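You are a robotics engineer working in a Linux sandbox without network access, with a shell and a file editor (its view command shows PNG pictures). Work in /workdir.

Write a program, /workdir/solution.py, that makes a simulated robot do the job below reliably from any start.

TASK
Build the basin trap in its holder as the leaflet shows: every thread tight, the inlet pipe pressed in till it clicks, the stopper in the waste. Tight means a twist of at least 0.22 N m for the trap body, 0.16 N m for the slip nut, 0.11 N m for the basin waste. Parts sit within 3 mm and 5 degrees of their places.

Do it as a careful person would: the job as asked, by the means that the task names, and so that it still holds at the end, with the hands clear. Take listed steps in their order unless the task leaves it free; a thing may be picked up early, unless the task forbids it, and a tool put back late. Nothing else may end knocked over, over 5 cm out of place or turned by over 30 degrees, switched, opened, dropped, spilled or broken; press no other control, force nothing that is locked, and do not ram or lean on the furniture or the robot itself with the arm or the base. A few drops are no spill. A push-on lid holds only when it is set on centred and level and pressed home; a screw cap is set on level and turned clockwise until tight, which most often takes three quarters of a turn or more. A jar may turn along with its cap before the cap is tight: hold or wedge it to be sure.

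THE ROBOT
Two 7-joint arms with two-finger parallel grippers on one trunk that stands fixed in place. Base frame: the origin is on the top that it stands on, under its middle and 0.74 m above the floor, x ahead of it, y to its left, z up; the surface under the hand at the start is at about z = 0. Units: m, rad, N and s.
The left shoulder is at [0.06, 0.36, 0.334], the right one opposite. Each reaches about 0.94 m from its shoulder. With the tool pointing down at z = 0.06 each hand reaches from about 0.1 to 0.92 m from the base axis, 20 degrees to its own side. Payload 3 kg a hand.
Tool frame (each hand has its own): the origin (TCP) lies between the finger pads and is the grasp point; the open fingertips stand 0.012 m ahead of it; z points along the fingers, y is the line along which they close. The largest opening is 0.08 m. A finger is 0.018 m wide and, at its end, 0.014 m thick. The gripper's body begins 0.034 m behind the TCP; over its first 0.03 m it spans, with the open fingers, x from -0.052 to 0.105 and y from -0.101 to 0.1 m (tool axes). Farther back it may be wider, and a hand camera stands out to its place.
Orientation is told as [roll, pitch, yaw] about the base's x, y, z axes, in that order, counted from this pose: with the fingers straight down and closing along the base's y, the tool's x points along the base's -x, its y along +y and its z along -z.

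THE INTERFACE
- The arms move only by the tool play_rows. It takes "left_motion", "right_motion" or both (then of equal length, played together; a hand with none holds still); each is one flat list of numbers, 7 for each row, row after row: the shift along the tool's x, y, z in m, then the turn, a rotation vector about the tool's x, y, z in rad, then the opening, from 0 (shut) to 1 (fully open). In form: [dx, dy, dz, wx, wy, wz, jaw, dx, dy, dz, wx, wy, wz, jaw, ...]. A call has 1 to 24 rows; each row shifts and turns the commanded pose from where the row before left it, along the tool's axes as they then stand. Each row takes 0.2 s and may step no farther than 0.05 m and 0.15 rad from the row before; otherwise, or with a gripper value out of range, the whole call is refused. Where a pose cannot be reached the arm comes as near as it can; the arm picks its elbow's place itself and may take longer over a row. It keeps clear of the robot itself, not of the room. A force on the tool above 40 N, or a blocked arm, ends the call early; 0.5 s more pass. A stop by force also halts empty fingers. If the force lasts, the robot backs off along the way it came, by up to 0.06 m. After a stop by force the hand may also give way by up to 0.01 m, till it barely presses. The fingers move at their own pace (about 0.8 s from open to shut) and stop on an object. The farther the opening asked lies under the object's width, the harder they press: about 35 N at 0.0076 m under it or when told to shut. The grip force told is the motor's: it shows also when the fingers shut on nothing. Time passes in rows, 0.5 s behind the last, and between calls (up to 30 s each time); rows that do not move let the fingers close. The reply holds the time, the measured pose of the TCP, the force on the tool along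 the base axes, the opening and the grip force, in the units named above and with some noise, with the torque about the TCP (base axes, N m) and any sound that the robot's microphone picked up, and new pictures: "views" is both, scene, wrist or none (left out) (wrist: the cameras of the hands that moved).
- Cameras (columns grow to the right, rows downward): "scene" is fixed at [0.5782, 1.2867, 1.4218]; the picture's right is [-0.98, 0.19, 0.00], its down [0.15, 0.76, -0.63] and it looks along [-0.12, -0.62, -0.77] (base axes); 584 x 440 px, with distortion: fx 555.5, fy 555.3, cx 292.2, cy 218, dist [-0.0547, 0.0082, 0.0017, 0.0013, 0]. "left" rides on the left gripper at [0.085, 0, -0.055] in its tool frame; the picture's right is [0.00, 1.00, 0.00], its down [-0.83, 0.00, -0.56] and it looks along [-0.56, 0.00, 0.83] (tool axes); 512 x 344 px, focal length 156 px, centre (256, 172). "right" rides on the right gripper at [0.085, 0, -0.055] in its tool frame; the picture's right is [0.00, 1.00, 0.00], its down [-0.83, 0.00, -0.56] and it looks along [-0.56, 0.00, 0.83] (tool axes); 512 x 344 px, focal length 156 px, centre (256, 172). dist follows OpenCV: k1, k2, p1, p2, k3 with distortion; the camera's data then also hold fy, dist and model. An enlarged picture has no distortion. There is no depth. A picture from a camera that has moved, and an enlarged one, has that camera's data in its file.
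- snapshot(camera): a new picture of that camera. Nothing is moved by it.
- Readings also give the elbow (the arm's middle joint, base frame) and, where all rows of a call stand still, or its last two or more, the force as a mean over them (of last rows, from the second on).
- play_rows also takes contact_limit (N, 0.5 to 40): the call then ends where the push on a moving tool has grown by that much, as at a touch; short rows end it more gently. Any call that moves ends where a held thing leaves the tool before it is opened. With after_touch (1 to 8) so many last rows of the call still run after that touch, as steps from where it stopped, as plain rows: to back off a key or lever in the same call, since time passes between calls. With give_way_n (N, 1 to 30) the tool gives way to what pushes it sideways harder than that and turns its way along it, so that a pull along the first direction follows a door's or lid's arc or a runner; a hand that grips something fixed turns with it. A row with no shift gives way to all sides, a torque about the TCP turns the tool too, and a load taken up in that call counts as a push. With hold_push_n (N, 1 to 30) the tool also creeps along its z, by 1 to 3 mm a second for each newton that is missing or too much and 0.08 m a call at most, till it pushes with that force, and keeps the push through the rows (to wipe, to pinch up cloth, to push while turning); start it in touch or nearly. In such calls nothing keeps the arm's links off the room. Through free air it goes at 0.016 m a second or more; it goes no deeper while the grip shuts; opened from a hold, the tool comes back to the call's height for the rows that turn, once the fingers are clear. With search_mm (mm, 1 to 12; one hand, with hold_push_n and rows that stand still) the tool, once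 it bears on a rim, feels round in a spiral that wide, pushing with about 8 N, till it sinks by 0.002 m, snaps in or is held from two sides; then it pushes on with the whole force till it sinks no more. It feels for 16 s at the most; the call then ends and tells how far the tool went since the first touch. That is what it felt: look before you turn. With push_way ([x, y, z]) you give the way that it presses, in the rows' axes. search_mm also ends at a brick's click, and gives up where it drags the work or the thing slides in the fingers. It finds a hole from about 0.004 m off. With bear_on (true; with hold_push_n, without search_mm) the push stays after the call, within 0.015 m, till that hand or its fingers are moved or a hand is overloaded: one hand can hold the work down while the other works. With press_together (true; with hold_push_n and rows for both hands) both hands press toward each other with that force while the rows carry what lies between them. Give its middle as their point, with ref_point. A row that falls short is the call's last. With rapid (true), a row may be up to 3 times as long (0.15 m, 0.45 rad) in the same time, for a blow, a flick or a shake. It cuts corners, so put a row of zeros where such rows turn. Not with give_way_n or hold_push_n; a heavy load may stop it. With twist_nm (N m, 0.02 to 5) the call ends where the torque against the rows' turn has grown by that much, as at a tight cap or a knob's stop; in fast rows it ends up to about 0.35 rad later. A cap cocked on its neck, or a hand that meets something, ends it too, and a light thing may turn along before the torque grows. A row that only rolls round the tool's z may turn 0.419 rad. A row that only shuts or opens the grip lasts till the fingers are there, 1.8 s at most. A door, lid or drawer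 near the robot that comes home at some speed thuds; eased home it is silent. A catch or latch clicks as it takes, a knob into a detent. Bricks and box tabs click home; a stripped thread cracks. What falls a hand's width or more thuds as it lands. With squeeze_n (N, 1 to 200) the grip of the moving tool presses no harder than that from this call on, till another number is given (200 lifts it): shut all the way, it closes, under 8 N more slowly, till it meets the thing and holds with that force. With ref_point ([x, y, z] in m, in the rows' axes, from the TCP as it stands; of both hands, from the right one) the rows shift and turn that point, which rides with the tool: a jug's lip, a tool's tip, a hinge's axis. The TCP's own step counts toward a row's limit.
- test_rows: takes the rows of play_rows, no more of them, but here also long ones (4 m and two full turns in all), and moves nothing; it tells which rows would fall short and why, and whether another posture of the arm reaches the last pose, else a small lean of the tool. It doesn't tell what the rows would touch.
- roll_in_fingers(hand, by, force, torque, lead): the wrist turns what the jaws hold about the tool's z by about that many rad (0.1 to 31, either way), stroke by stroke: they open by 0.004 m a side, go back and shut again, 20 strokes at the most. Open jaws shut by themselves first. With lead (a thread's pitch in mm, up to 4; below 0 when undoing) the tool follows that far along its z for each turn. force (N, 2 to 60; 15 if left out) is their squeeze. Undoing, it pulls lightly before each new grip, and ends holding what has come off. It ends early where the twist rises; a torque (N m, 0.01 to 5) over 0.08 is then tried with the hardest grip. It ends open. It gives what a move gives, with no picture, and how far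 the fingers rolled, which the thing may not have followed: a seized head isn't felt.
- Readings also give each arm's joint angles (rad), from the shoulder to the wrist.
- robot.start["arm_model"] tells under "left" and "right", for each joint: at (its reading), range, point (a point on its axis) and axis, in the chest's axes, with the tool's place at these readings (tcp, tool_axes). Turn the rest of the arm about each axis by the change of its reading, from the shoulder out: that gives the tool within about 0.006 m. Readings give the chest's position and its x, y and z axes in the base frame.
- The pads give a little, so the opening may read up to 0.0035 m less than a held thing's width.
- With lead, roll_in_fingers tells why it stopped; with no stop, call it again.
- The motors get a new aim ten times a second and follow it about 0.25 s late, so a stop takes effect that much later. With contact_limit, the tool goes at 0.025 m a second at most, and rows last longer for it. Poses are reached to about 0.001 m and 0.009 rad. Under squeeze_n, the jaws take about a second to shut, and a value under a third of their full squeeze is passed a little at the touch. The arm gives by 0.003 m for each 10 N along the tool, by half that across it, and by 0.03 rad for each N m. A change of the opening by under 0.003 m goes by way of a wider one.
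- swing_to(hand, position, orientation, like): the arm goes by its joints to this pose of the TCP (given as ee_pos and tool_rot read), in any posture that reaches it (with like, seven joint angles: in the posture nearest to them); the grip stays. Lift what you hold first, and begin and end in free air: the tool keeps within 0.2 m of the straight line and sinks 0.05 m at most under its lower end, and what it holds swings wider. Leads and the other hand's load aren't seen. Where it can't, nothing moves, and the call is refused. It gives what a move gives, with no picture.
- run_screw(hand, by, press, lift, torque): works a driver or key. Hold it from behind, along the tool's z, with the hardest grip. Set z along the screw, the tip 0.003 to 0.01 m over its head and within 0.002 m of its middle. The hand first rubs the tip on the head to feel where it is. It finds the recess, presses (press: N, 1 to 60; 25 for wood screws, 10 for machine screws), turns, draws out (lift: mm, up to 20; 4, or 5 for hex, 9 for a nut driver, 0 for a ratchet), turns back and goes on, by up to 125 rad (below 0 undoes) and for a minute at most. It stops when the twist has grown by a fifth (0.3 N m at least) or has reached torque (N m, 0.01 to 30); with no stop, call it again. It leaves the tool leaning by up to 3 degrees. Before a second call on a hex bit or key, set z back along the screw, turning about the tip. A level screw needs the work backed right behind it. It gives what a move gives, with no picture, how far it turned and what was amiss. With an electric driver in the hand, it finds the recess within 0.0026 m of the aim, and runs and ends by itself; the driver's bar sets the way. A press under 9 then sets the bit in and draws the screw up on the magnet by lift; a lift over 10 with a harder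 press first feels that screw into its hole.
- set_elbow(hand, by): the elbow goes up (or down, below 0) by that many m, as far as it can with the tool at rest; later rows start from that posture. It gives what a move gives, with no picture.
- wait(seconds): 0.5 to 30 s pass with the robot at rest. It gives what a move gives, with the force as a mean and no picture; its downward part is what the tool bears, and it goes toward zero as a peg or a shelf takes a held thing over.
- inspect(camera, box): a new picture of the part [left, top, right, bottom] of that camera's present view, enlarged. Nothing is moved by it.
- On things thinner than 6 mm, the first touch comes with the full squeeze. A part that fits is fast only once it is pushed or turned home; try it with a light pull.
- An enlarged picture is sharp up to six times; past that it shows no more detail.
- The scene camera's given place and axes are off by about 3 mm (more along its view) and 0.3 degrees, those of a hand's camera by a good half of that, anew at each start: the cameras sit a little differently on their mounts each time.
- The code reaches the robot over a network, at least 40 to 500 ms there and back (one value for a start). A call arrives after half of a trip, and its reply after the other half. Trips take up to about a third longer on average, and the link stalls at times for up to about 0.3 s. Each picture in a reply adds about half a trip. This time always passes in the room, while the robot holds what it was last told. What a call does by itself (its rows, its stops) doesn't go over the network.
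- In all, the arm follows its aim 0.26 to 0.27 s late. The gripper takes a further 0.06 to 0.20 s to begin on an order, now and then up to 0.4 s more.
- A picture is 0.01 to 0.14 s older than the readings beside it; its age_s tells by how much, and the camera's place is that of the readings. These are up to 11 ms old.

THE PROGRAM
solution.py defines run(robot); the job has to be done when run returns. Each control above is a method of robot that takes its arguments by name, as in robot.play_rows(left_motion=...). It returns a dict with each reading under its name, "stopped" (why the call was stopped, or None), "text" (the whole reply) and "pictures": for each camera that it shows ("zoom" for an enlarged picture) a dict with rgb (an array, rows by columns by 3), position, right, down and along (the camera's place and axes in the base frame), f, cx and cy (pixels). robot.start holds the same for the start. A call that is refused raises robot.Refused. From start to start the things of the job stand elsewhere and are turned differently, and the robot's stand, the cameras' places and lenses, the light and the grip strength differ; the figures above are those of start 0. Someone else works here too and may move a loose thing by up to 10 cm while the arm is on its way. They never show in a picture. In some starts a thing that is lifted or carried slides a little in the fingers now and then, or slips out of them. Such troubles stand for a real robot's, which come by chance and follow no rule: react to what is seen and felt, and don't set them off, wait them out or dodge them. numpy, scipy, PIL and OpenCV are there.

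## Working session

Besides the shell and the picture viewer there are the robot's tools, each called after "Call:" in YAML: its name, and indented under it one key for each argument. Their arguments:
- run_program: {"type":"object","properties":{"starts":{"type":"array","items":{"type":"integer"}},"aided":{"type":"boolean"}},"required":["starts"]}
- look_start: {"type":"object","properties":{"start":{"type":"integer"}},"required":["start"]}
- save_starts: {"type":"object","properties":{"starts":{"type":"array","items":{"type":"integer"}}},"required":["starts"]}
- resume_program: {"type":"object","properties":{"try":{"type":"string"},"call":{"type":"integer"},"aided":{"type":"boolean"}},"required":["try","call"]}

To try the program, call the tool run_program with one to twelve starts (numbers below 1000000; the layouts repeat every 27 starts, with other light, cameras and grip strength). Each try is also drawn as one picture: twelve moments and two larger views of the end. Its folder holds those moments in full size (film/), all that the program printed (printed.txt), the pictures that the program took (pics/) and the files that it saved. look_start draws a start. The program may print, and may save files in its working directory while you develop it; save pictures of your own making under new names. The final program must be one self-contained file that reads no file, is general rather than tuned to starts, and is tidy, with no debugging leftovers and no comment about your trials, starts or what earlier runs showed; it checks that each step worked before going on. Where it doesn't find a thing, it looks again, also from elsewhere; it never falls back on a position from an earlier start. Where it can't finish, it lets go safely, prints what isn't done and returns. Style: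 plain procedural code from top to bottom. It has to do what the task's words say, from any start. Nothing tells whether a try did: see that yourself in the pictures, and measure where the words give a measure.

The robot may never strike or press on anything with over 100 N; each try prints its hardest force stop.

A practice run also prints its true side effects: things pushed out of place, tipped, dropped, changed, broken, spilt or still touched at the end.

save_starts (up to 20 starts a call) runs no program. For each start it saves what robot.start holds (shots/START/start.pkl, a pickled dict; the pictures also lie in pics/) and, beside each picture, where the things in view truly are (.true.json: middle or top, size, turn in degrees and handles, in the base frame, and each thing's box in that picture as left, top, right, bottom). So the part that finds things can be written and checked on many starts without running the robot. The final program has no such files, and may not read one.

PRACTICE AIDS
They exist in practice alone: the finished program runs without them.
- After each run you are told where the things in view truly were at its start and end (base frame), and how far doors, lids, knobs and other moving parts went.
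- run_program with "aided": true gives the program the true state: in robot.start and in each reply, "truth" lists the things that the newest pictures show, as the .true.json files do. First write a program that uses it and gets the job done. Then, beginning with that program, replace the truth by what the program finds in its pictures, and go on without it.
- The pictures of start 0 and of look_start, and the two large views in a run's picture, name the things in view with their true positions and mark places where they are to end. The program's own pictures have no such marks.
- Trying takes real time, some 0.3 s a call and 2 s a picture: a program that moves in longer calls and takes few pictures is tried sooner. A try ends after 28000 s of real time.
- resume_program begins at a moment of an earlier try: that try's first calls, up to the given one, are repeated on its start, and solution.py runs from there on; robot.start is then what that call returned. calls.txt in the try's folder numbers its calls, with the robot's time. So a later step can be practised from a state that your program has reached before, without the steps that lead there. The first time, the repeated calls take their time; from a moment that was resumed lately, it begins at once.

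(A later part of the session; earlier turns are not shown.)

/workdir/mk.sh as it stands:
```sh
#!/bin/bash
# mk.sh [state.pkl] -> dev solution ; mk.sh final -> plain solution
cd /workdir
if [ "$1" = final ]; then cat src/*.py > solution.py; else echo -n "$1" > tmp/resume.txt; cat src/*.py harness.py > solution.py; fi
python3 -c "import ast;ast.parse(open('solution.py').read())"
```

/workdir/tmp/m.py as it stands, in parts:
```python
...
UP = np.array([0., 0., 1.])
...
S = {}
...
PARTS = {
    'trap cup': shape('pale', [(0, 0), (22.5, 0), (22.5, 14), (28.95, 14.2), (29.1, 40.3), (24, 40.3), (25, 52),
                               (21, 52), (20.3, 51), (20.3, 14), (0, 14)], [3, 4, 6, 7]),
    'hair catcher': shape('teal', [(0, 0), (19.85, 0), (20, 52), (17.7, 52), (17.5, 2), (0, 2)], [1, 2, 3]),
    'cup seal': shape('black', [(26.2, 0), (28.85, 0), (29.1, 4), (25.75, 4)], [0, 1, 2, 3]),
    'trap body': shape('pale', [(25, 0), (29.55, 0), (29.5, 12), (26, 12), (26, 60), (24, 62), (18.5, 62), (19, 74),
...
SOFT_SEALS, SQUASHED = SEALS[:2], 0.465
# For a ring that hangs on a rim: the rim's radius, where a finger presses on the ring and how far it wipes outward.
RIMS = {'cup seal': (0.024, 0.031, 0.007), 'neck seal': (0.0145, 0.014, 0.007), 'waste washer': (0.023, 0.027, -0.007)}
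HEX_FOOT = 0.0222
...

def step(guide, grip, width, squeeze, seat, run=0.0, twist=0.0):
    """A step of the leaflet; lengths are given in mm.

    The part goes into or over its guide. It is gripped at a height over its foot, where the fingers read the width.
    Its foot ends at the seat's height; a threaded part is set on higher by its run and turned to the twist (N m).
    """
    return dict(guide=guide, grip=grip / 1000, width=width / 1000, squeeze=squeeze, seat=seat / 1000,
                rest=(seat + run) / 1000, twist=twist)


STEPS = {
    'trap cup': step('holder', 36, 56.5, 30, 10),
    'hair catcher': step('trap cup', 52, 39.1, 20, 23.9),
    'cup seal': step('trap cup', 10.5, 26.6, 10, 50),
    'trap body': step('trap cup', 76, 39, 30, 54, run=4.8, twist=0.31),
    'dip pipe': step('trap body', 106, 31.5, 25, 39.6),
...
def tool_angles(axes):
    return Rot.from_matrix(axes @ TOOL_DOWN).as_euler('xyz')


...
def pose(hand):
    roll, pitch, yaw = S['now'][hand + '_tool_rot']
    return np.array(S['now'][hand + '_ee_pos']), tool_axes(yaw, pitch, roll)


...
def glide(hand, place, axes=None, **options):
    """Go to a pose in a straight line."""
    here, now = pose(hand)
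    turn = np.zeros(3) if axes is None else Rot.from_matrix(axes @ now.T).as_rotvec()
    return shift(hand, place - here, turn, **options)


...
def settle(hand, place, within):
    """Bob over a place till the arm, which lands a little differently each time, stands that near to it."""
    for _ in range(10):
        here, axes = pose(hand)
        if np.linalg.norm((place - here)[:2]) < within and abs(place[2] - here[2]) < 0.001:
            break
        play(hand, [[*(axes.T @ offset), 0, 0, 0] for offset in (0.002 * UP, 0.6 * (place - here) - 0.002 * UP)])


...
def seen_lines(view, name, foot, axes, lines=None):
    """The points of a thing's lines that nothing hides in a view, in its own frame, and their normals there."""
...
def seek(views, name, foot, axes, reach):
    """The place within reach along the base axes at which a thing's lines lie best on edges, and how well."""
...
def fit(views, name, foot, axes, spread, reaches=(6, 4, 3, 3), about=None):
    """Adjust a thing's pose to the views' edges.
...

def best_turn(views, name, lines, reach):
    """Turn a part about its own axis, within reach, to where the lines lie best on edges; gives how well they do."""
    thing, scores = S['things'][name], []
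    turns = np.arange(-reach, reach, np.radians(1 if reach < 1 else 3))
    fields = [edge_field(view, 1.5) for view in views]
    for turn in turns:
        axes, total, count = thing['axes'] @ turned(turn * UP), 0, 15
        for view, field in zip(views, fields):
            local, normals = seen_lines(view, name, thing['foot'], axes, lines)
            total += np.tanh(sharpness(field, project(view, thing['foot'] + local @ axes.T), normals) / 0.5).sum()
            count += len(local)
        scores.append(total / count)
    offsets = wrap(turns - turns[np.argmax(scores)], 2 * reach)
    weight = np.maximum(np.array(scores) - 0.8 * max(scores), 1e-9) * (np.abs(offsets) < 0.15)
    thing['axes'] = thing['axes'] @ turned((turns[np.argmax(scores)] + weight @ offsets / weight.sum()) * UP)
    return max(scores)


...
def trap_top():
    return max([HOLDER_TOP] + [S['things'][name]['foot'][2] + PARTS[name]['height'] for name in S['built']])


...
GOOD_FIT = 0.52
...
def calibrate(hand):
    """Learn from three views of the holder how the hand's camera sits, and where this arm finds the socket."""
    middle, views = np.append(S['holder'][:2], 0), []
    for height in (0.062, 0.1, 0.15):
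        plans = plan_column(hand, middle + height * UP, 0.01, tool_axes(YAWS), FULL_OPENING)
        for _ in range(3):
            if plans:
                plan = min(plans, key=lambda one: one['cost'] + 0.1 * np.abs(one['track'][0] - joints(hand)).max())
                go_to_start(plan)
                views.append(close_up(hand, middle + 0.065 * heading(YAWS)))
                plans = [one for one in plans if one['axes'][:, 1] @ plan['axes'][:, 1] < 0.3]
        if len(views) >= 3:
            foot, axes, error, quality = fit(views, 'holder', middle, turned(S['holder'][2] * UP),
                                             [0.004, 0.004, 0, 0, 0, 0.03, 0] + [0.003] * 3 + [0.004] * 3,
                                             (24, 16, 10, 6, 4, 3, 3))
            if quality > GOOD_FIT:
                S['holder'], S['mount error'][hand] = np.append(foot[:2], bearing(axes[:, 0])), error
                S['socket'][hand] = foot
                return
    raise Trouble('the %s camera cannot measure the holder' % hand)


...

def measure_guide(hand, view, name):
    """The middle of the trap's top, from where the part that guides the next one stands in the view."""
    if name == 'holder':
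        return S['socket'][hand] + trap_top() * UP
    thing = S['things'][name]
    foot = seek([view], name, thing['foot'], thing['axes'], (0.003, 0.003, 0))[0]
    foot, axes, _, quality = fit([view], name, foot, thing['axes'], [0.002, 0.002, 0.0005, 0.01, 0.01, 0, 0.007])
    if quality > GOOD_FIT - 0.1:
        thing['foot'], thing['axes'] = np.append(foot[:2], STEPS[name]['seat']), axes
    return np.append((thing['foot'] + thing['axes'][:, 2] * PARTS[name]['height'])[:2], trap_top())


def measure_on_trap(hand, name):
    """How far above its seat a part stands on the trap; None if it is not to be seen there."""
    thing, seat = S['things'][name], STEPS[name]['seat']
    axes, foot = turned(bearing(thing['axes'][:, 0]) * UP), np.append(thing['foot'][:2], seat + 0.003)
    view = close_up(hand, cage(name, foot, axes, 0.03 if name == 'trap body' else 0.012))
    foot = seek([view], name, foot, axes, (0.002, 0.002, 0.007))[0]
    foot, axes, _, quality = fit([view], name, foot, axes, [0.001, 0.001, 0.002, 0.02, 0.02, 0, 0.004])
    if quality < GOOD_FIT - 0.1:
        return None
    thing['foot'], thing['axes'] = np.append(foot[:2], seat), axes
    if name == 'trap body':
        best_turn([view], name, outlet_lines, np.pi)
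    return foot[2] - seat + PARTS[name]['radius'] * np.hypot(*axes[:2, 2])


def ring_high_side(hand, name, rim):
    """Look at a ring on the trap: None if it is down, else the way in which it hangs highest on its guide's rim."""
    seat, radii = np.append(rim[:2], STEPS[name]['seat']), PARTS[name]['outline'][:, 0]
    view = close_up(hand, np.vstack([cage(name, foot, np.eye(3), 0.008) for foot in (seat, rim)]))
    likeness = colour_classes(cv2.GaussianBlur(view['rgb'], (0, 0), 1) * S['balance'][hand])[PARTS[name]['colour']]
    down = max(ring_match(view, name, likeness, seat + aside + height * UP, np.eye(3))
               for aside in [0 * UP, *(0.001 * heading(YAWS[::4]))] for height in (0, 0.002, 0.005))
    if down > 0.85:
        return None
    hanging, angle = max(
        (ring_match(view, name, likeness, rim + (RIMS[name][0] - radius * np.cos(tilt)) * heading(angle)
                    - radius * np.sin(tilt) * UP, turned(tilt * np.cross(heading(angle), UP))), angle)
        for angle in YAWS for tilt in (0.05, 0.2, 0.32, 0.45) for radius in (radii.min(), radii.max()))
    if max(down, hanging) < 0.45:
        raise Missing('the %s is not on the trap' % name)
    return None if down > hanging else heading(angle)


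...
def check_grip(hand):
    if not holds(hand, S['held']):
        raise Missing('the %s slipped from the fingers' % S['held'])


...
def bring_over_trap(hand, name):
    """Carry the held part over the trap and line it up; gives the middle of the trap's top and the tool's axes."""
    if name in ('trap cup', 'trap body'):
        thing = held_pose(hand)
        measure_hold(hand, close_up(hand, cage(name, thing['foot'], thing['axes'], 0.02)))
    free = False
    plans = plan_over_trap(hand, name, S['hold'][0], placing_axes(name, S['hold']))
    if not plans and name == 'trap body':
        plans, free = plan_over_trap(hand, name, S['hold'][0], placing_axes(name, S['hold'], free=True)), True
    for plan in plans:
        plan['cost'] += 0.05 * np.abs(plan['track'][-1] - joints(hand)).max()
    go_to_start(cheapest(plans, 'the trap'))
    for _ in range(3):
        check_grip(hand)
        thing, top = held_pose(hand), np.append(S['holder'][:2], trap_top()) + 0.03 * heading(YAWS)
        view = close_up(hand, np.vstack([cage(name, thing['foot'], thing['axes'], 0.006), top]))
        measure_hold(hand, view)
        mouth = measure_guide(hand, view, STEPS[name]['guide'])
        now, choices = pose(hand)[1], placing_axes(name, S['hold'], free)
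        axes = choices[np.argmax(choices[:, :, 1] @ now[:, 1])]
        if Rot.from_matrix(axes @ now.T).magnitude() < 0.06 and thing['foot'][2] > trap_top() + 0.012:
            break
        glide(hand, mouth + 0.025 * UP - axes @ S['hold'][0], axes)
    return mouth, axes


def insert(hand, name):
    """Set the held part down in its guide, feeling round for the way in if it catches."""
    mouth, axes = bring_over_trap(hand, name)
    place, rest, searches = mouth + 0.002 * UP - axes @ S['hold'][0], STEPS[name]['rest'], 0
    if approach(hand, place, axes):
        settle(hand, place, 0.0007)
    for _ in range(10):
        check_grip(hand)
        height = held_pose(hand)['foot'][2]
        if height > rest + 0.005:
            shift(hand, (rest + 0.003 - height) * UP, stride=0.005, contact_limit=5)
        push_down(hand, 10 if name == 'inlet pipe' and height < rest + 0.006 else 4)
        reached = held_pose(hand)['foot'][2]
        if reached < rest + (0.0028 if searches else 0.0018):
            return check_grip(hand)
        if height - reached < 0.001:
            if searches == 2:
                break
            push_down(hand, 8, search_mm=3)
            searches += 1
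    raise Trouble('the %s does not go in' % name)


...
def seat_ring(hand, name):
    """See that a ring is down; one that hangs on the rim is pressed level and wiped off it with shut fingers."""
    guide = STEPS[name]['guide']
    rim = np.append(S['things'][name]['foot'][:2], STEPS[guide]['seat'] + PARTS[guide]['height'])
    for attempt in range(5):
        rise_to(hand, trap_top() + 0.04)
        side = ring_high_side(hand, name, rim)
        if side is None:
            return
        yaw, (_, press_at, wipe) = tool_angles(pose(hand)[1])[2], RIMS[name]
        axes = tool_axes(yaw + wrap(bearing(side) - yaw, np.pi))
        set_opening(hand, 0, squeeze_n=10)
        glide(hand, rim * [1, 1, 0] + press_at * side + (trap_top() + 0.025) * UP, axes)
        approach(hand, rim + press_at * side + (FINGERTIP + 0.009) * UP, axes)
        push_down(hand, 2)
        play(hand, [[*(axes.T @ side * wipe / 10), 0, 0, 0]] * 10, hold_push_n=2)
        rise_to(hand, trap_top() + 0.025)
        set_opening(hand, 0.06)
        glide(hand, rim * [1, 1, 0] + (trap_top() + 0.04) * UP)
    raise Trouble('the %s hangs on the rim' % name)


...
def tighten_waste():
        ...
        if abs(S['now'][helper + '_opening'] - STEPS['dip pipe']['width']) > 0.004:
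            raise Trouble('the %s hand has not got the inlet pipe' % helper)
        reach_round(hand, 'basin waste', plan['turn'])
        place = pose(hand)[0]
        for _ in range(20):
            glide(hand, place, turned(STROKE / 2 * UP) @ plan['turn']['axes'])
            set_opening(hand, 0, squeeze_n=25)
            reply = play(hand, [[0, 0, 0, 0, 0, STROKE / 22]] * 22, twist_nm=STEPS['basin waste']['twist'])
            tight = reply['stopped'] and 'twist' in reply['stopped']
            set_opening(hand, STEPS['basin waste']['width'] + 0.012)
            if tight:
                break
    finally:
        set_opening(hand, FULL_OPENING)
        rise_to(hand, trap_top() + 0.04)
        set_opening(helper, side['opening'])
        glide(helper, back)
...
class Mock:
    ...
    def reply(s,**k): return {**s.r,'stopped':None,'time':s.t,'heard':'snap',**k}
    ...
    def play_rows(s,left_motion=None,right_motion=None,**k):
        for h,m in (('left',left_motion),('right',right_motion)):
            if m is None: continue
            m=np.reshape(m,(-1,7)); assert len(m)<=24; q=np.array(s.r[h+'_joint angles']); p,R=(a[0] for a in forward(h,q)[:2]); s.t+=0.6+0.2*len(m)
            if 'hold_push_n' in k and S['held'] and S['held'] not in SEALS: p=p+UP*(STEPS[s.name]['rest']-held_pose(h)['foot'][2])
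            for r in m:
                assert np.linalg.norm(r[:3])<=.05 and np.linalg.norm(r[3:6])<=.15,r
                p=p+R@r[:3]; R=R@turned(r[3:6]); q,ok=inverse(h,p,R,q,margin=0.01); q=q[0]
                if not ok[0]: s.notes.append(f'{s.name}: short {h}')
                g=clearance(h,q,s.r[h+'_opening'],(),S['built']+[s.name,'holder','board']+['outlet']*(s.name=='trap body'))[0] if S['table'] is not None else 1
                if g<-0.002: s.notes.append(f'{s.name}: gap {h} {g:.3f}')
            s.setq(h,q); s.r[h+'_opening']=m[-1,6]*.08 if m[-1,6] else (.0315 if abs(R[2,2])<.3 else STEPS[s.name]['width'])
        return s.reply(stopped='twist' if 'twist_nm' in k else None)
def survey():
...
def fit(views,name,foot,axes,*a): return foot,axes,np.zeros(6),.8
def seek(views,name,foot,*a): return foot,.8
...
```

View /workdir/tmp/a.png

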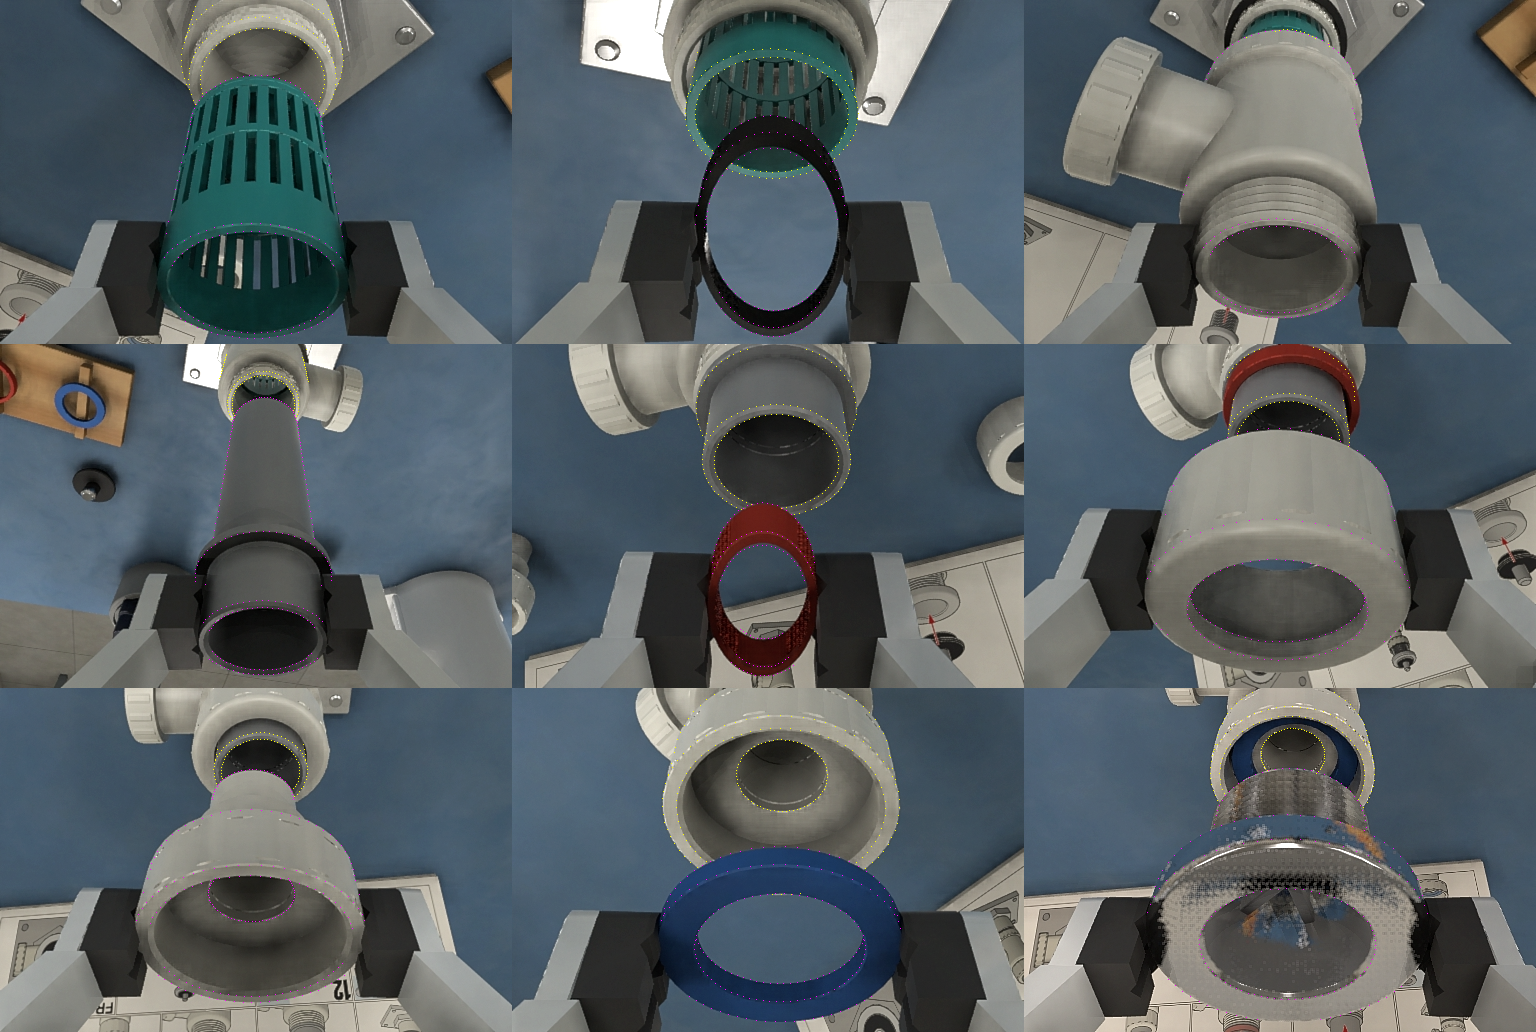

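```bash
cd /workdir && python3 - <<'E'
import re
def sub(f,a,b):
    s=open(f).read(); assert s.count(a)==1,(f,a,s.count(a)); open(f,'w').write(s.replace(a,b))
f='src/10_parts.py'
s=open(f).read()
s=re.sub(r"step\('[a-z ]+', ","step(",s); open(f,'w').write(s)
sub(f,"def step(guide, grip","def step(grip")
sub(f,"The part goes into or over its guide. It is gripped at","The part is gripped at")
sub(f,"""    return dict(guide=guide, grip=grip / 1000, width=width / 1000, squeeze=squeeze, seat=seat / 1000,
                rest=(seat + run) / 1000, twist=twist)""","""    return dict(grip=grip / 1000, width=width / 1000, squeeze=squeeze, seat=seat / 1000, rest=(seat + run) / 1000,
                twist=twist)""")
sub(f,"""# For a ring that hangs on a rim: the rim's radius, where a finger presses on the ring and how far it wipes outward.
RIMS = {'cup seal': (0.024, 0.031, 0.007), 'neck seal': (0.0145, 0.014, 0.007), 'waste washer': (0.023, 0.027, -0.007)}""","""# The rim on which a ring may hang: its height and radius, where a finger presses and how far it wipes outward.
RIMS = {'cup seal': (0.062, 0.024, 0.031, 0.007), 'neck seal': (0.1496, 0.0145, 0.014, 0.007),
        'waste washer': (0.1826, 0.023, 0.027, -0.007)}""")
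sub(f,"step(17, 49.4","step(15, 49.4"); sub(f,"step(44, 49.4","step(40, 49.4"); sub(f,"step(40, 57.1, 30, 173.5, run=5.3","step(36, 57.1, 30, 173, run=5.8")
f='src/60_look.py'
s=open(f).read(); a=s.index('def measure_guide'); b=s.index('def measure_on_trap')
s=s[:a]+'''def measure_mouth(hand, view):
    """The middle of the trap's top, and whether the view shows enough of the topmost part to bear it out."""
    if not S['built']:
        return S['socket'][hand] + trap_top() * UP, True
    name = max(S['built'], key=lambda one: STEPS[one]['seat'] + PARTS[one]['height'])
    thing = S['things'][name]
    foot = seek([view], name, thing['foot'], thing['axes'], (0.003, 0.003, 0))[0]
    foot, axes, _, quality = fit([view], name, foot, thing['axes'], [0.002, 0.002, 0.0005, 0.01, 0.01, 0, 0.007])
    seen = quality > GOOD_FIT - 0.1 and len(seen_lines(view, name, foot, axes)[0]) > 70
    if seen:
        thing['foot'], thing['axes'] = np.append(foot[:2], STEPS[name]['seat']), axes
    return np.append((thing['foot'] + thing['axes'][:, 2] * PARTS[name]['height'])[:2], trap_top()), seen


'''+s[b:]
s=s.replace("(RIMS[name][0] - radius","(RIMS[name][1] - radius").replace("highest on its guide's rim","highest on the rim")
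open(f,'w').write(s)
f='src/70_work.py'
sub(f,"""    for _ in range(3):
        check_grip(hand)
        thing, top""","""    for attempt in range(4):
        check_grip(hand)
        thing, top""")
sub(f,"""        mouth = measure_guide(hand, view, STEPS[name]['guide'])
""","""        mouth, seen = measure_mouth(hand, view)
""")
sub(f,"""        if Rot.from_matrix(axes @ now.T).magnitude() < 0.06 and thing['foot'][2] > trap_top() + 0.012:
            break
        glide(hand, mouth + 0.025 * UP - axes @ S['hold'][0], axes)
""","""        lined_up = Rot.from_matrix(axes @ now.T).magnitude() < 0.06 and thing['foot'][2] > trap_top() + 0.012
        if lined_up and (seen or attempt > 1):
            break
        glide(hand, mouth + 0.025 * UP - axes @ (S['hold'][0] + [0 if seen else 0.025, 0, 0]), axes)
""")
sub(f,"""    guide = STEPS[name]['guide']
    rim = np.append(S['things'][name]['foot'][:2], STEPS[guide]['seat'] + PARTS[guide]['height'])
    for attempt in range(5):""","""    height, _, press_at, wipe = RIMS[name]
    rim = np.append(S['things'][name]['foot'][:2], height)
    for _ in range(5):""")
sub(f,"        yaw, (_, press_at, wipe) = tool_angles(pose(hand)[1])[2], RIMS[name]\n","        yaw = tool_angles(pose(hand)[1])[2]\n")
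sub(f,"'twist' in reply['stopped']","'torque grew' in reply['stopped']")
sub(f,"Set the held part down in its guide, feeling","Set the held part down on the trap, feeling")
f='src/30_move.py'
sub(f,"""    for _ in range(10):
        here, axes = pose(hand)
        if np.linalg.norm((place - here)[:2]) < within and abs(place[2] - here[2]) < 0.001:""","""    for slack in np.linspace(1, 3, 25):
        here, axes = pose(hand)
        if np.linalg.norm((place - here)[:2]) < within * slack and abs(place[2] - here[2]) < 0.001 * slack:""")
m=open('mock.py').read().replace("stopped='twist' if","stopped='torque grew' if").replace("def best_turn","def seen_lines(*a): return np.zeros((99,3)),None\ndef best_turn"); open('mock.py','w').write(m)
E
cat src/*.py mock.py > tmp/m.py; D=1 python3 tmp/m.py 9 2>&1 | tail -5; ./mk.sh
```

```text
9 t=533 cpu=28  r0.0 l1.0 r2.3 l0.2 l0.0 r1.5 r0.3 r0.0 r0.4 l0.2 [l225 1.4] r0.0 []
```

Call:
run_program:
  starts: [0,6,12,17]
  aided: true

```text
start 0: the program ran to its end; ended at 1049 s after 466 calls; force stops 0; side effects: none; picture: runs/034_start0/film.png
truly, at the start (base frame, m): trap cup middle [0.477, 0.272, 0.026], turned -36.0 degrees; hair catcher middle [0.583, 0.419, 0.026], turned -76.0 degrees; cup seal middle [0.449, 0.478, 0.02], turned -145.0 degrees; dip pipe middle [0.386, 0.016, 0.055], turned 174.0 degrees; neck seal middle [0.388, 0.435, 0.021], turned -145.0 degrees; waste washer middle [0.33, 0.395, 0.02], turned -145.0 degrees; trap body middle [0.677, 0.303, 0.037], turned -110.0 degrees; inlet pipe middle [0.059, 0.113, 0.024], turned 59.0 degrees; basin waste middle [0.064, -0.092, 0.019], turned -30.0 degrees; trap leaflet middle [0.528, -0.077, 0.133], turned -139.0 degrees; seal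 board middle [0.392, 0.438, 0.009], turned -145.0 degrees
truly, at the end (base frame, m): trap cup middle [0.347, 0.149, 0.036], turned -75.0 degrees; hair catcher middle [0.347, 0.15, 0.049], turned -151.0 degrees; cup seal middle [0.346, 0.149, 0.052], turned -150.0 degrees; dip pipe middle [0.347, 0.15, 0.095], turned -31.0 degrees; neck seal middle [0.347, 0.149, 0.134], turned -61.0 degrees; waste washer middle [0.347, 0.149, 0.171], turned -5.0 degrees; waste stopper middle [0.347, 0.149, 0.215], turned -68.0 degrees; trap body middle [0.337, 0.14, 0.091], turned -139.0 degrees; slip nut middle [0.347, 0.149, 0.13], turned -122.0 degrees; inlet pipe middle [0.347, 0.15, 0.158], turned -158.0 degrees; basin waste middle [0.347, 0.15, 0.191], turned -82.0 degrees; trap leaflet middle [0.528, -0.077, 0.133], turned -139.0 degrees; seal board middle [0.392, 0.438, 0.009], turned -145.0 degrees
calls 466 time 1048.6

start 6: the program ran to its end; ended at 137 s after 86 calls; force stops 0; side effects: none; picture: runs/034_start6/film.png
truly, at the start (base frame, m): trap cup middle [0.455, 0.194, 0.026], turned 44.0 degrees; hair catcher middle [0.086, 0.241, 0.026], turned -72.0 degrees; cup seal middle [0.317, 0.426, 0.02], turned -105.0 degrees; dip pipe middle [0.289, -0.094, 0.055], turned 32.0 degrees; neck seal middle [0.299, 0.354, 0.021], turned -105.0 degrees; waste washer middle [0.281, 0.286, 0.02], turned -105.0 degrees; waste stopper middle [0.34, 0.03, 0.014], turned 95.0 degrees; trap body middle [0.431, 0.561, 0.037], turned 75.0 degrees; slip nut middle [0.185, 0.174, 0.012], turned -122.0 degrees; inlet pipe middle [0.473, 0.009, 0.024], turned 90.0 degrees; basin waste middle [0.107, 0.078, 0.019], turned -122.0 degrees; seal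 board middle [0.3, 0.358, 0.009], turned -105.0 degrees; trap leaflet middle [0.651, 0.222, 0.133], turned -81.0 degrees
truly, at the end (base frame, m): trap cup middle [0.34, 0.15, 0.036], turned 28.0 degrees; hair catcher middle [0.086, 0.241, 0.026], turned -72.0 degrees; cup seal middle [0.317, 0.426, 0.02], turned -105.0 degrees; dip pipe middle [0.289, -0.094, 0.055], turned 32.0 degrees; neck seal middle [0.299, 0.354, 0.021], turned -105.0 degrees; waste washer middle [0.281, 0.286, 0.02], turned -105.0 degrees; waste stopper middle [0.34, 0.03, 0.014], turned 95.0 degrees; trap body middle [0.431, 0.561, 0.037], turned 75.0 degrees; slip nut middle [0.185, 0.174, 0.012], turned -122.0 degrees; inlet pipe middle [0.473, 0.009, 0.024], turned 90.0 degrees; basin waste middle [0.107, 0.078, 0.019], turned -122.0 degrees; seal board middle [0.3, 0.358, 0.009], turned -105.0 degrees; trap leaflet middle [0.651, 0.222, 0.133], turned -81.0 degrees
[80] Trying again: the right arm cannot swing there: it found no way there; nothing moved
[81] Trying again: the right arm cannot swing there: it found no way there; nothing moved
[82] Trying again: the right arm cannot swing there: it found no way there; nothing moved
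[83] Trying again: the right arm cannot swing there: it found no way there; nothing moved
[84] Trying again: the right arm cannot swing there: it found no way there; nothing moved
[85] Trying again: the right arm cannot swing there: it found no way there; nothing moved
[85] Stopped: the hair catcher could not be built in. Not done: hair catcher, cup seal, trap body, dip pipe, neck seal, slip nut, inlet pipe, waste washer, basin waste, waste stopper.
calls 86 time 136.6

start 12: the program ran to its end; ended at 824 s after 404 calls; force stops 0; side effects: none; picture: runs/034_start12/film.png
truly, at the start (base frame, m): trap cup middle [0.599, 0.159, 0.026], turned 37.0 degrees; hair catcher middle [0.394, 0.096, 0.026], turned 41.0 degrees; cup seal middle [0.389, 0.411, 0.02], turned -104.0 degrees; dip pipe middle [0.061, -0.123, 0.055], turned -34.0 degrees; neck seal middle [0.371, 0.338, 0.021], turned -104.0 degrees; waste washer middle [0.354, 0.27, 0.02], turned -104.0 degrees; waste stopper middle [0.188, -0.001, 0.014], turned 65.0 degrees; trap body middle [0.458, 0.184, 0.037], turned 117.0 degrees; slip nut middle [0.169, 0.158, 0.012], turned -128.0 degrees; inlet pipe middle [0.18, -0.098, 0.024], turned -121.0 degrees; basin waste middle [0.272, -0.07, 0.019], turned 21.0 degrees; trap leaflet middle [0.49, -0.166, 0.133], turned -149.0 degrees; seal board middle [0.372, 0.343, 0.009], turned -104.0 degrees
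truly, at the end (base frame, m): trap cup middle [0.276, 0.078, 0.036], turned 44.0 degrees; hair catcher middle [0.276, 0.078, 0.049], turned 40.0 degrees; cup seal middle [0.276, 0.079, 0.052], turned -147.0 degrees; dip pipe middle [0.276, 0.078, 0.095], turned 60.0 degrees; neck seal middle [0.275, 0.078, 0.134], turned -88.0 degrees; waste washer middle [0.276, 0.078, 0.171], turned 17.0 degrees; waste stopper middle [0.275, 0.078, 0.215], turned 35.0 degrees; trap body middle [0.266, 0.069, 0.091], turned -137.0 degrees; slip nut middle [0.276, 0.078, 0.13], turned 49.0 degrees; inlet pipe middle [0.276, 0.078, 0.158], turned -24.0 degrees; basin waste middle [0.276, 0.078, 0.191], turned -33.0 degrees; trap leaflet middle [0.49, -0.166, 0.133], turned -149.0 degrees; seal board middle [0.372, 0.343, 0.009], turned -104.0 degrees
calls 404 time 824.0

start 17: the program ran to its end; ended at 614 s after 297 calls; force stops 0; side effects: none; picture: runs/034_start17/film.png
truly, at the start (base frame, m): trap cup middle [0.127, 0.187, 0.026], turned 57.0 degrees; hair catcher middle [0.491, 0.358, 0.026], turned -8.0 degrees; cup seal middle [0.342, 0.424, 0.02], turned -116.0 degrees; dip pipe middle [0.245, -0.057, 0.055], turned -107.0 degrees; neck seal middle [0.308, 0.357, 0.021], turned -116.0 degrees; waste washer middle [0.277, 0.294, 0.02], turned -116.0 degrees; waste stopper middle [0.185, 0.122, 0.014], turned -125.0 degrees; trap body middle [0.553, 0.286, 0.037], turned -161.0 degrees; slip nut middle [0.402, 0.197, 0.012], turned 70.0 degrees; inlet pipe middle [0.054, -0.228, 0.024], turned -133.0 degrees; basin waste middle [0.063, 0.092, 0.019], turned 28.0 degrees; trap leaflet middle [0.434, -0.218, 0.133], turned -149.0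 degrees; seal board middle [0.311, 0.361, 0.009], turned -116.0 degrees
truly, at the end (base frame, m): trap cup middle [0.276, 0.078, 0.036], turned -74.0 degrees; hair catcher middle [0.276, 0.079, 0.049], turned -4.0 degrees; cup seal middle [0.276, 0.078, 0.052], turned 24.0 degrees; dip pipe middle [0.276, 0.078, 0.095], turned -128.0 degrees; neck seal middle [0.276, 0.078, 0.134], turned -79.0 degrees; waste washer middle [0.277, 0.294, 0.02], turned -116.0 degrees; waste stopper middle [0.185, 0.122, 0.014], turned -125.0 degrees; trap body middle [0.266, 0.069, 0.091], turned -138.0 degrees; slip nut middle [0.276, 0.078, 0.13], turned -85.0 degrees; inlet pipe middle [0.054, -0.228, 0.024], turned -133.0 degrees; basin waste middle [0.063, 0.092, 0.019], turned 28.0 degrees
[296] Trying again: no free way for the left arm
[296] Trying again: no free way for the left arm
[296] Trying again: no free way for the left arm
[296] Trying again: no free way for the left arm
[296] Trying again: no free way for the left arm
[296] Trying again: no free way for the left arm
[296] Stopped: the inlet pipe could not be built in. Not done: inlet pipe, waste washer, basin waste, waste stopper.
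calls 297 time 613.6
```

```bash
cd /workdir; tail -22 runs/034_start6/log.txt | cut -c1-220; tail -16 runs/034_start17/log.txt | cut -c1-220; for n in 0 12; do echo; sed -n '/== build_in waste stopper/,$p' runs/034_start$n/log.txt | grep -v swing_to | cut -c1-200; done
```

```text
77 t=124.6 swing_to r   -> [0.1361 0.1714 0.1661] op=0.0636 F=[0.4, 0.0, 0.1]   
78 t=125.9 swing_to r   -> [0.1655 0.0911 0.2225] op=0.0636 F=[-0.3, 0.5, 0.3]   
79 t=127.8 swing_to r   -> [0.3349 0.1825 0.247 ] op=0.0636 F=[0.0, -0.4, 0.7]   
80 swing_to REFUSED it found no way there; nothing moved
PRINT Trying again: the right arm cannot swing there: it found no way there; nothing moved
   grasp hair catcher right cost=2.07 angles [ 0.      0.3    -0.5236] q [1.26 0.6  0.25 2.08 0.37 0.38 1.64]
81 swing_to REFUSED it found no way there; nothing moved
PRINT Trying again: the right arm cannot swing there: it found no way there; nothing moved
   grasp hair catcher right cost=2.08 angles [ 0.      0.3    -0.5236] q [1.28 0.6  0.23 2.08 0.39 0.38 1.62]
82 swing_to REFUSED it found no way there; nothing moved
PRINT Trying again: the right arm cannot swing there: it found no way there; nothing moved
   grasp hair catcher right cost=2.07 angles [ 0.      0.3    -0.5236] q [1.13 0.63 0.37 2.09 0.19 0.36 1.76]
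83 swing_to REFUSED it found no way there; nothing moved
PRINT Trying again: the right arm cannot swing there: it found no way there; nothing moved
   grasp hair catcher right cost=2.07 angles [ 0.      0.3    -0.5236] q [1.26 0.6  0.25 2.08 0.37 0.38 1.64]
84 swing_to REFUSED it found no way there; nothing moved
PRINT Trying again: the right arm cannot swing there: it found no way there; nothing moved
   grasp hair catcher right cost=2.07 angles [ 0.      0.3    -0.5236] q [1.25 0.6  0.26 2.08 0.36 0.38 1.65]
85 swing_to REFUSED it found no way there; nothing moved
PRINT Trying again: the right arm cannot swing there: it found no way there; nothing moved
PRINT Stopped: the hair catcher could not be built in. Not done: hair catcher, cup seal, trap body, dip pipe, neck seal, slip nut, inlet pipe, waste washer, basin waste, waste stopper.
86 t=136.6 play_rows r  x2 d=[ -5.9  12.2 -58.4] w=0.00 jaw=0.064 -> [0.3356 0.1812 0.3066] op=0.0636 F=[-0.1, -0.5, 0.1]   
294 t=605.9 swing_to r   -> [0.215  0.0347 0.403 ] op=0.0741 F=[0.2, 0.4, -0.1]   
295 t=607.4 swing_to r   -> [ 0.1237 -0.129   0.5706] op=0.0741 F=[-0.3, -0.5, 0.6]   
296 t=608.5 wait l {'seconds': 0.5}  -> [-0.4078  0.5809  0.3459] op=0.0570 F=[0.4, -0.1, 0.2]   
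PRINT Trying again: no free way for the left arm
   grasp inlet pipe left cost=2.40 angles [ 0.      0.     -1.5708] q [ 1.58  0.61 -0.    2.04 -0.    0.49  0.01]
PRINT Trying again: no free way for the left arm
   grasp inlet pipe left cost=2.40 angles [ 0.      0.     -1.5708] q [ 1.58  0.61 -0.    2.04 -0.    0.49  0.01]
PRINT Trying again: no free way for the left arm
   grasp inlet pipe left cost=2.40 angles [ 0.      0.     -1.5708] q [ 1.58  0.61 -0.    2.04 -0.    0.49  0.01]
PRINT Trying again: no free way for the left arm
   grasp inlet pipe left cost=2.40 angles [ 0.      0.     -1.5708] q [ 1.58  0.61 -0.    2.04 -0.    0.49  0.01]
PRINT Trying again: no free way for the left arm
   grasp inlet pipe left cost=2.40 angles [ 0.      0.     -1.5708] q [ 1.58  0.61 -0.    2.04 -0.    0.49  0.01]
PRINT Trying again: no free way for the left arm
PRINT Stopped: the inlet pipe could not be built in. Not done: inlet pipe, waste washer, basin waste, waste stopper.
297 t=613.6 play_rows l  x2 d=[  0.   -0.1 -60. ] w=0.00 jaw=0.057 -> [-0.407   0.5801  0.4062] op=0.0570 F=[-0.6, -0.6, -0.1]   

== build_in waste stopper
   grasp waste stopper right cost=0.00 angles [0.     0.     1.5708] q [ 1.38  0.56  0.    2.2   0.    0.38 -0.19]
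441 t=1007.7 wait r {'seconds': 0.5}  -> [0.3479 0.148  0.2512] op=0.0801 F=[-0.5, 0.1, -0.7]   
444 t=1013.7 wait r {'seconds': 0.5}  -> [0.163  0.1756 0.078 ] op=0.0801 F=[-0.5, 0.9, -0.5]   
445 t=1016.1 play_rows r  x2 d=[0. 0. 0.] w=0.00 jaw=0.038 -> [0.163  0.1756 0.0779] op=0.0389 F=[-1.2, 0.4, 0.5]   
446 t=-1.0 inspect r {'box': [197, 131, 312, 209]}  pic#58   
   fit waste stopper q=0.70 foot [0.163  0.1698 0.    ] moved [-0.2 -0.3  0. ] tilt=0.000 err_mm=[ 1.  -1.2  0. ] 
447 t=1018.8 play_rows r {'contact_limit': 6} x2 d=[ 5.8  0.  30.9] w=0.00 jaw=0.038 -> [0.162  0.1698 0.0476] op=0.0389 F=[-0.6, -0.3, -0.3]   
448 t=1020.2 play_rows r {'contact_limit': 6} x1 d=[-0.  -1.  13.6] w=-0.01 jaw=0.038 -> [0.1622 0.1697 0.0328] op=0.0389 F=[0.1, -0.5, 0.1]   
449 t=1021.3 play_rows r {'contact_limit': 6} x1 d=[-0.1 -0.7  5.8] w=0.00 jaw=0.038 -> [0.1631 0.1696 0.028 ] op=0.0389 F=[0.7, 0.2, 0.5]   
450 t=1024.1 play_rows r {'squeeze_n': 25} x2 d=[0. 0. 0.] w=0.00 jaw=0.000 -> [0.1628 0.1696 0.0275] op=0.0127 F=[0.0, 0.2, 0.6]   
451 t=1025.5 play_rows r  x3 d=[ -0.4   0.2 -60.4] w=0.00 jaw=0.000 -> [0.1633 0.1706 0.0873] op=0.0127 F=[-0.7, -0.2, 0.3]   
== put_on right waste stopper
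454 t=1031.3 wait r {'seconds': 0.5}  -> [0.3463 0.148  0.2593] op=0.0126 F=[0.3, 1.5, 0.9]   
455 t=-1.0 inspect r {'box': [172, 150, 337, 260]}  pic#59   
   fit waste stopper q=0.46 foot [0.3468 0.1487 0.232 ] moved [0.4 0.6 0.2] tilt=0.012 err_mm=[ 0.8 -0.3  0. ] 
   fit waste stopper q=0.42 foot [0.3472 0.1566 0.2315] moved [-0.  -0.2 -0.4] tilt=0.348 err_mm=[ 1.2  7.6 -0.5] 
   fit waste stopper q=0.30 foot [0.3469 0.1545 0.2314] moved [-0.3 -1.2  0.1] tilt=0.250 err_mm=[ 0.9  5.5 -0.6] 
   fit waste stopper q=0.53 foot [0.3468 0.1487 0.233 ] moved [-0.4 -0.8  0.3] tilt=0.098 err_mm=[ 0.8 -0.3  1. ] 
   fit basin waste q=0.63 foot [0.3471 0.15   0.1729] moved [ 0.3 -0.1 -0.1] tilt=0.013 err_mm=[ 0.1  0.  -0.1] 
456 t=1035.7 play_rows r  x1 d=[ 1.6 -0.6 -1.8] w=0.00 jaw=0.000 -> [0.347  0.1467 0.2615] op=0.0126 F=[0.0, 0.5, -0.3]   
457 t=-1.0 inspect r {'box': [169, 145, 339, 260]}  pic#60   
   fit waste stopper q=0.62 foot [0.3475 0.1497 0.2355] moved [-0.1 -0.4  0.1] tilt=0.006 err_mm=[0.5 0.7 4.5] 
   fit basin waste q=0.70 foot [0.347  0.1498 0.1729] moved [-0.1 -0.2 -0.1] tilt=0.014 err_mm=[ 0.  -0.2 -0.1] 
458 t=1037.8 play_rows r {'contact_limit': 6} x1 d=[0.7 0.1 3.4] w=0.00 jaw=0.000 -> [0.3482 0.1465 0.2582] op=0.0126 F=[0.2, -0.5, -0.2]   
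459 t=1039.2 play_rows r {'contact_limit': 6} x1 d=[ 1.5  1.3 13.1] w=0.00 jaw=0.000 -> [0.3462 0.1467 0.2443] op=0.0126 F=[0.6, 0.0, -0.3]   
460 t=1040.3 play_rows r {'contact_limit': 6} x1 d=[ 1.  -0.7  6.2] w=-0.01 jaw=0.000 -> [0.3476 0.1464 0.2383] op=0.0126 F=[-0.6, -0.2, 0.9]   
461 t=1041.5 play_rows r {'contact_limit': 5} x2 d=[ 0.6 -0.   5.7] w=0.00 jaw=0.000 -> [0.3466 0.1462 0.2333] op=0.0126 F=[0.3, 0.4, -0.3]   
462 t=1043.6 play_rows r {'hold_push_n': 4} x6 d=[0. 0. 0.] w=0.00 jaw=0.000 -> [0.3469 0.1465 0.23  ] op=0.0126 F=[-0.3, -0.1, 3.7]   
== secure right waste stopper
463 t=1045.2 play_rows r  x2 d=[0. 0. 0.] w=0.00 jaw=0.038 -> [0.3469 0.1461 0.2283] op=0.0386 F=[-0.1, 0.4, -0.1]   
464 t=1046.5 play_rows r  x2 d=[ -4.7   0.2 -43.4] w=0.00 jaw=0.038 -> [0.3468 0.147  0.2714] op=0.0386 F=[-0.6, 0.0, 0.0]   
465 t=-1.0 inspect r {'box': [193, 134, 315, 216]}  pic#61   
   fit waste stopper q=0.82 foot [0.3475 0.1489 0.2016] moved [ 0.2 -0.7  1.1] tilt=0.029 err_mm=[ 0.5 -0.1 -0.4] 
   on_trap waste stopper -0.001269694395821746
PRINT Done: waste stopper
466 t=1048.6 play_rows r  x2 d=[ -6.3   0.2 -59.7] w=0.00 jaw=0.038 -> [0.3469 0.1446 0.33  ] op=0.0386 F=[0.0, -0.1, 0.1]   

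== build_in waste stopper
   grasp waste stopper right cost=2.09 angles [0.     0.     3.1416] q [ 1.22  0.32  0.    2.72  0.    0.1  -1.92]
378 t=784.5 wait r {'seconds': 0.5}  -> [0.2754 0.0774 0.2514] op=0.0800 F=[0.2, -0.3, 0.5]   
382 t=791.8 wait r {'seconds': 0.5}  -> [0.1914 0.002  0.0782] op=0.0800 F=[-0.1, 0.4, 0.1]   
383 t=793.5 play_rows r  x2 d=[0. 0. 0.] w=0.00 jaw=0.038 -> [0.1914 0.002  0.0782] op=0.0382 F=[0.1, -0.3, -0.1]   
384 t=-1.0 inspect r {'box': [200, 135, 312, 210]}  pic#51   
   fit waste stopper q=0.69 foot [ 0.1891 -0.0015  0.    ] moved [1.  0.2 0. ] tilt=0.000 err_mm=[ 1.1 -0.5  0. ] 
385 t=796.0 play_rows r {'contact_limit': 6} x2 d=[-2.3  3.5 31.2] w=0.00 jaw=0.038 -> [ 0.1891 -0.001   0.046 ] op=0.0382 F=[-0.9, -1.1, -0.2]   
386 t=797.1 play_rows r {'contact_limit': 6} x1 d=[-0.1  0.4 12. ] w=0.00 jaw=0.038 -> [ 0.1882 -0.0017  0.035 ] op=0.0382 F=[0.5, -0.2, 1.1]   
387 t=798.1 play_rows r {'contact_limit': 6} x1 d=[ 0.9 -0.2  8. ] w=0.00 jaw=0.038 -> [ 0.1907 -0.0011  0.028 ] op=0.0382 F=[-0.3, 0.0, 0.1]   
388 t=799.6 play_rows r {'squeeze_n': 25} x2 d=[0. 0. 0.] w=0.00 jaw=0.000 -> [ 0.1907 -0.0012  0.0281] op=0.0129 F=[-0.8, -0.1, -0.2]   
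389 t=800.9 play_rows r  x3 d=[ -1.9   0.  -60.1] w=0.00 jaw=0.000 -> [ 0.1886 -0.001   0.0868] op=0.0129 F=[0.1, -0.5, -1.4]   
== put_on right waste stopper
395 t=812.0 wait r {'seconds': 0.5}  -> [0.2777 0.0775 0.2601] op=0.0129 F=[0.4, 0.6, 0.1]   
396 t=-1.0 inspect r {'box': [177, 154, 337, 261]}  pic#52   
   fit waste stopper q=0.44 foot [0.2761 0.0785 0.2318] moved [-0.1  0.5 -0.2] tilt=0.007 err_mm=[ 1.1 -0.5 -0.2] 
   fit waste stopper q=0.36 foot [0.267  0.0844 0.2293] moved [-0.1  0.7  0. ] tilt=0.355 err_mm=[-8.   5.4 -2.7] 
   fit waste stopper q=0.35 foot [0.2722 0.0809 0.2329] moved [ 1.  -1.   0.3] tilt=0.253 err_mm=[-2.8  1.9  0.9] 
   fit waste stopper q=0.44 foot [0.2732 0.0812 0.2302] moved [ 0.4 -0.3 -0.3] tilt=0.056 err_mm=[-1.8  2.2 -1.8] 
   fit basin waste q=0.55 foot [0.2756 0.0776 0.173 ] moved [ 0.3  0.4 -0. ] tilt=0.012 err_mm=[-0.4 -0.4 -0. ] 
397 t=815.6 play_rows r {'contact_limit': 6} x1 d=[ 0.3  0.8 12.8] w=0.00 jaw=0.000 -> [0.2774 0.0765 0.2477] op=0.0129 F=[0.1, -1.0, 0.1]   
398 t=816.6 play_rows r {'contact_limit': 6} x1 d=[ 0.1 -0.2  7.4] w=-0.00 jaw=0.000 -> [0.2777 0.0766 0.2403] op=0.0129 F=[-0.6, -1.0, -0.1]   
399 t=817.6 play_rows r {'contact_limit': 5} x2 d=[ 0.  -0.   5.5] w=0.00 jaw=0.000 -> [0.2776 0.0769 0.2349] op=0.0129 F=[-0.1, -0.6, -0.3]   
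400 t=819.5 play_rows r {'hold_push_n': 4} x6 d=[0. 0. 0.] w=0.00 jaw=0.000 -> [0.2774 0.0767 0.2296] op=0.0129 F=[0.3, 0.7, 3.6]   
== secure right waste stopper
401 t=821.4 play_rows r  x2 d=[0. 0. 0.] w=0.00 jaw=0.038 -> [0.2773 0.0767 0.2296] op=0.0390 F=[0.2, -0.4, 0.7]   
402 t=822.5 play_rows r  x2 d=[ -0.    0.  -39.7] w=0.00 jaw=0.038 -> [0.2775 0.0766 0.2682] op=0.0390 F=[0.5, 0.3, -0.6]   
403 t=-1.0 inspect r {'box': [196, 145, 316, 226]}  pic#53   
   fit waste stopper q=0.76 foot [0.2755 0.0778 0.2014] moved [ 0.7 -0.4  0.9] tilt=0.023 err_mm=[ 0.5 -0.2 -0.6] 
   on_trap waste stopper -0.001570004207456956
PRINT Done: waste stopper
404 t=824.0 play_rows r  x2 d=[ -0.1   0.  -60. ] w=0.00 jaw=0.038 -> [0.2755 0.0769 0.3284] op=0.0390 F=[0.1, 0.3, -0.2]   
```

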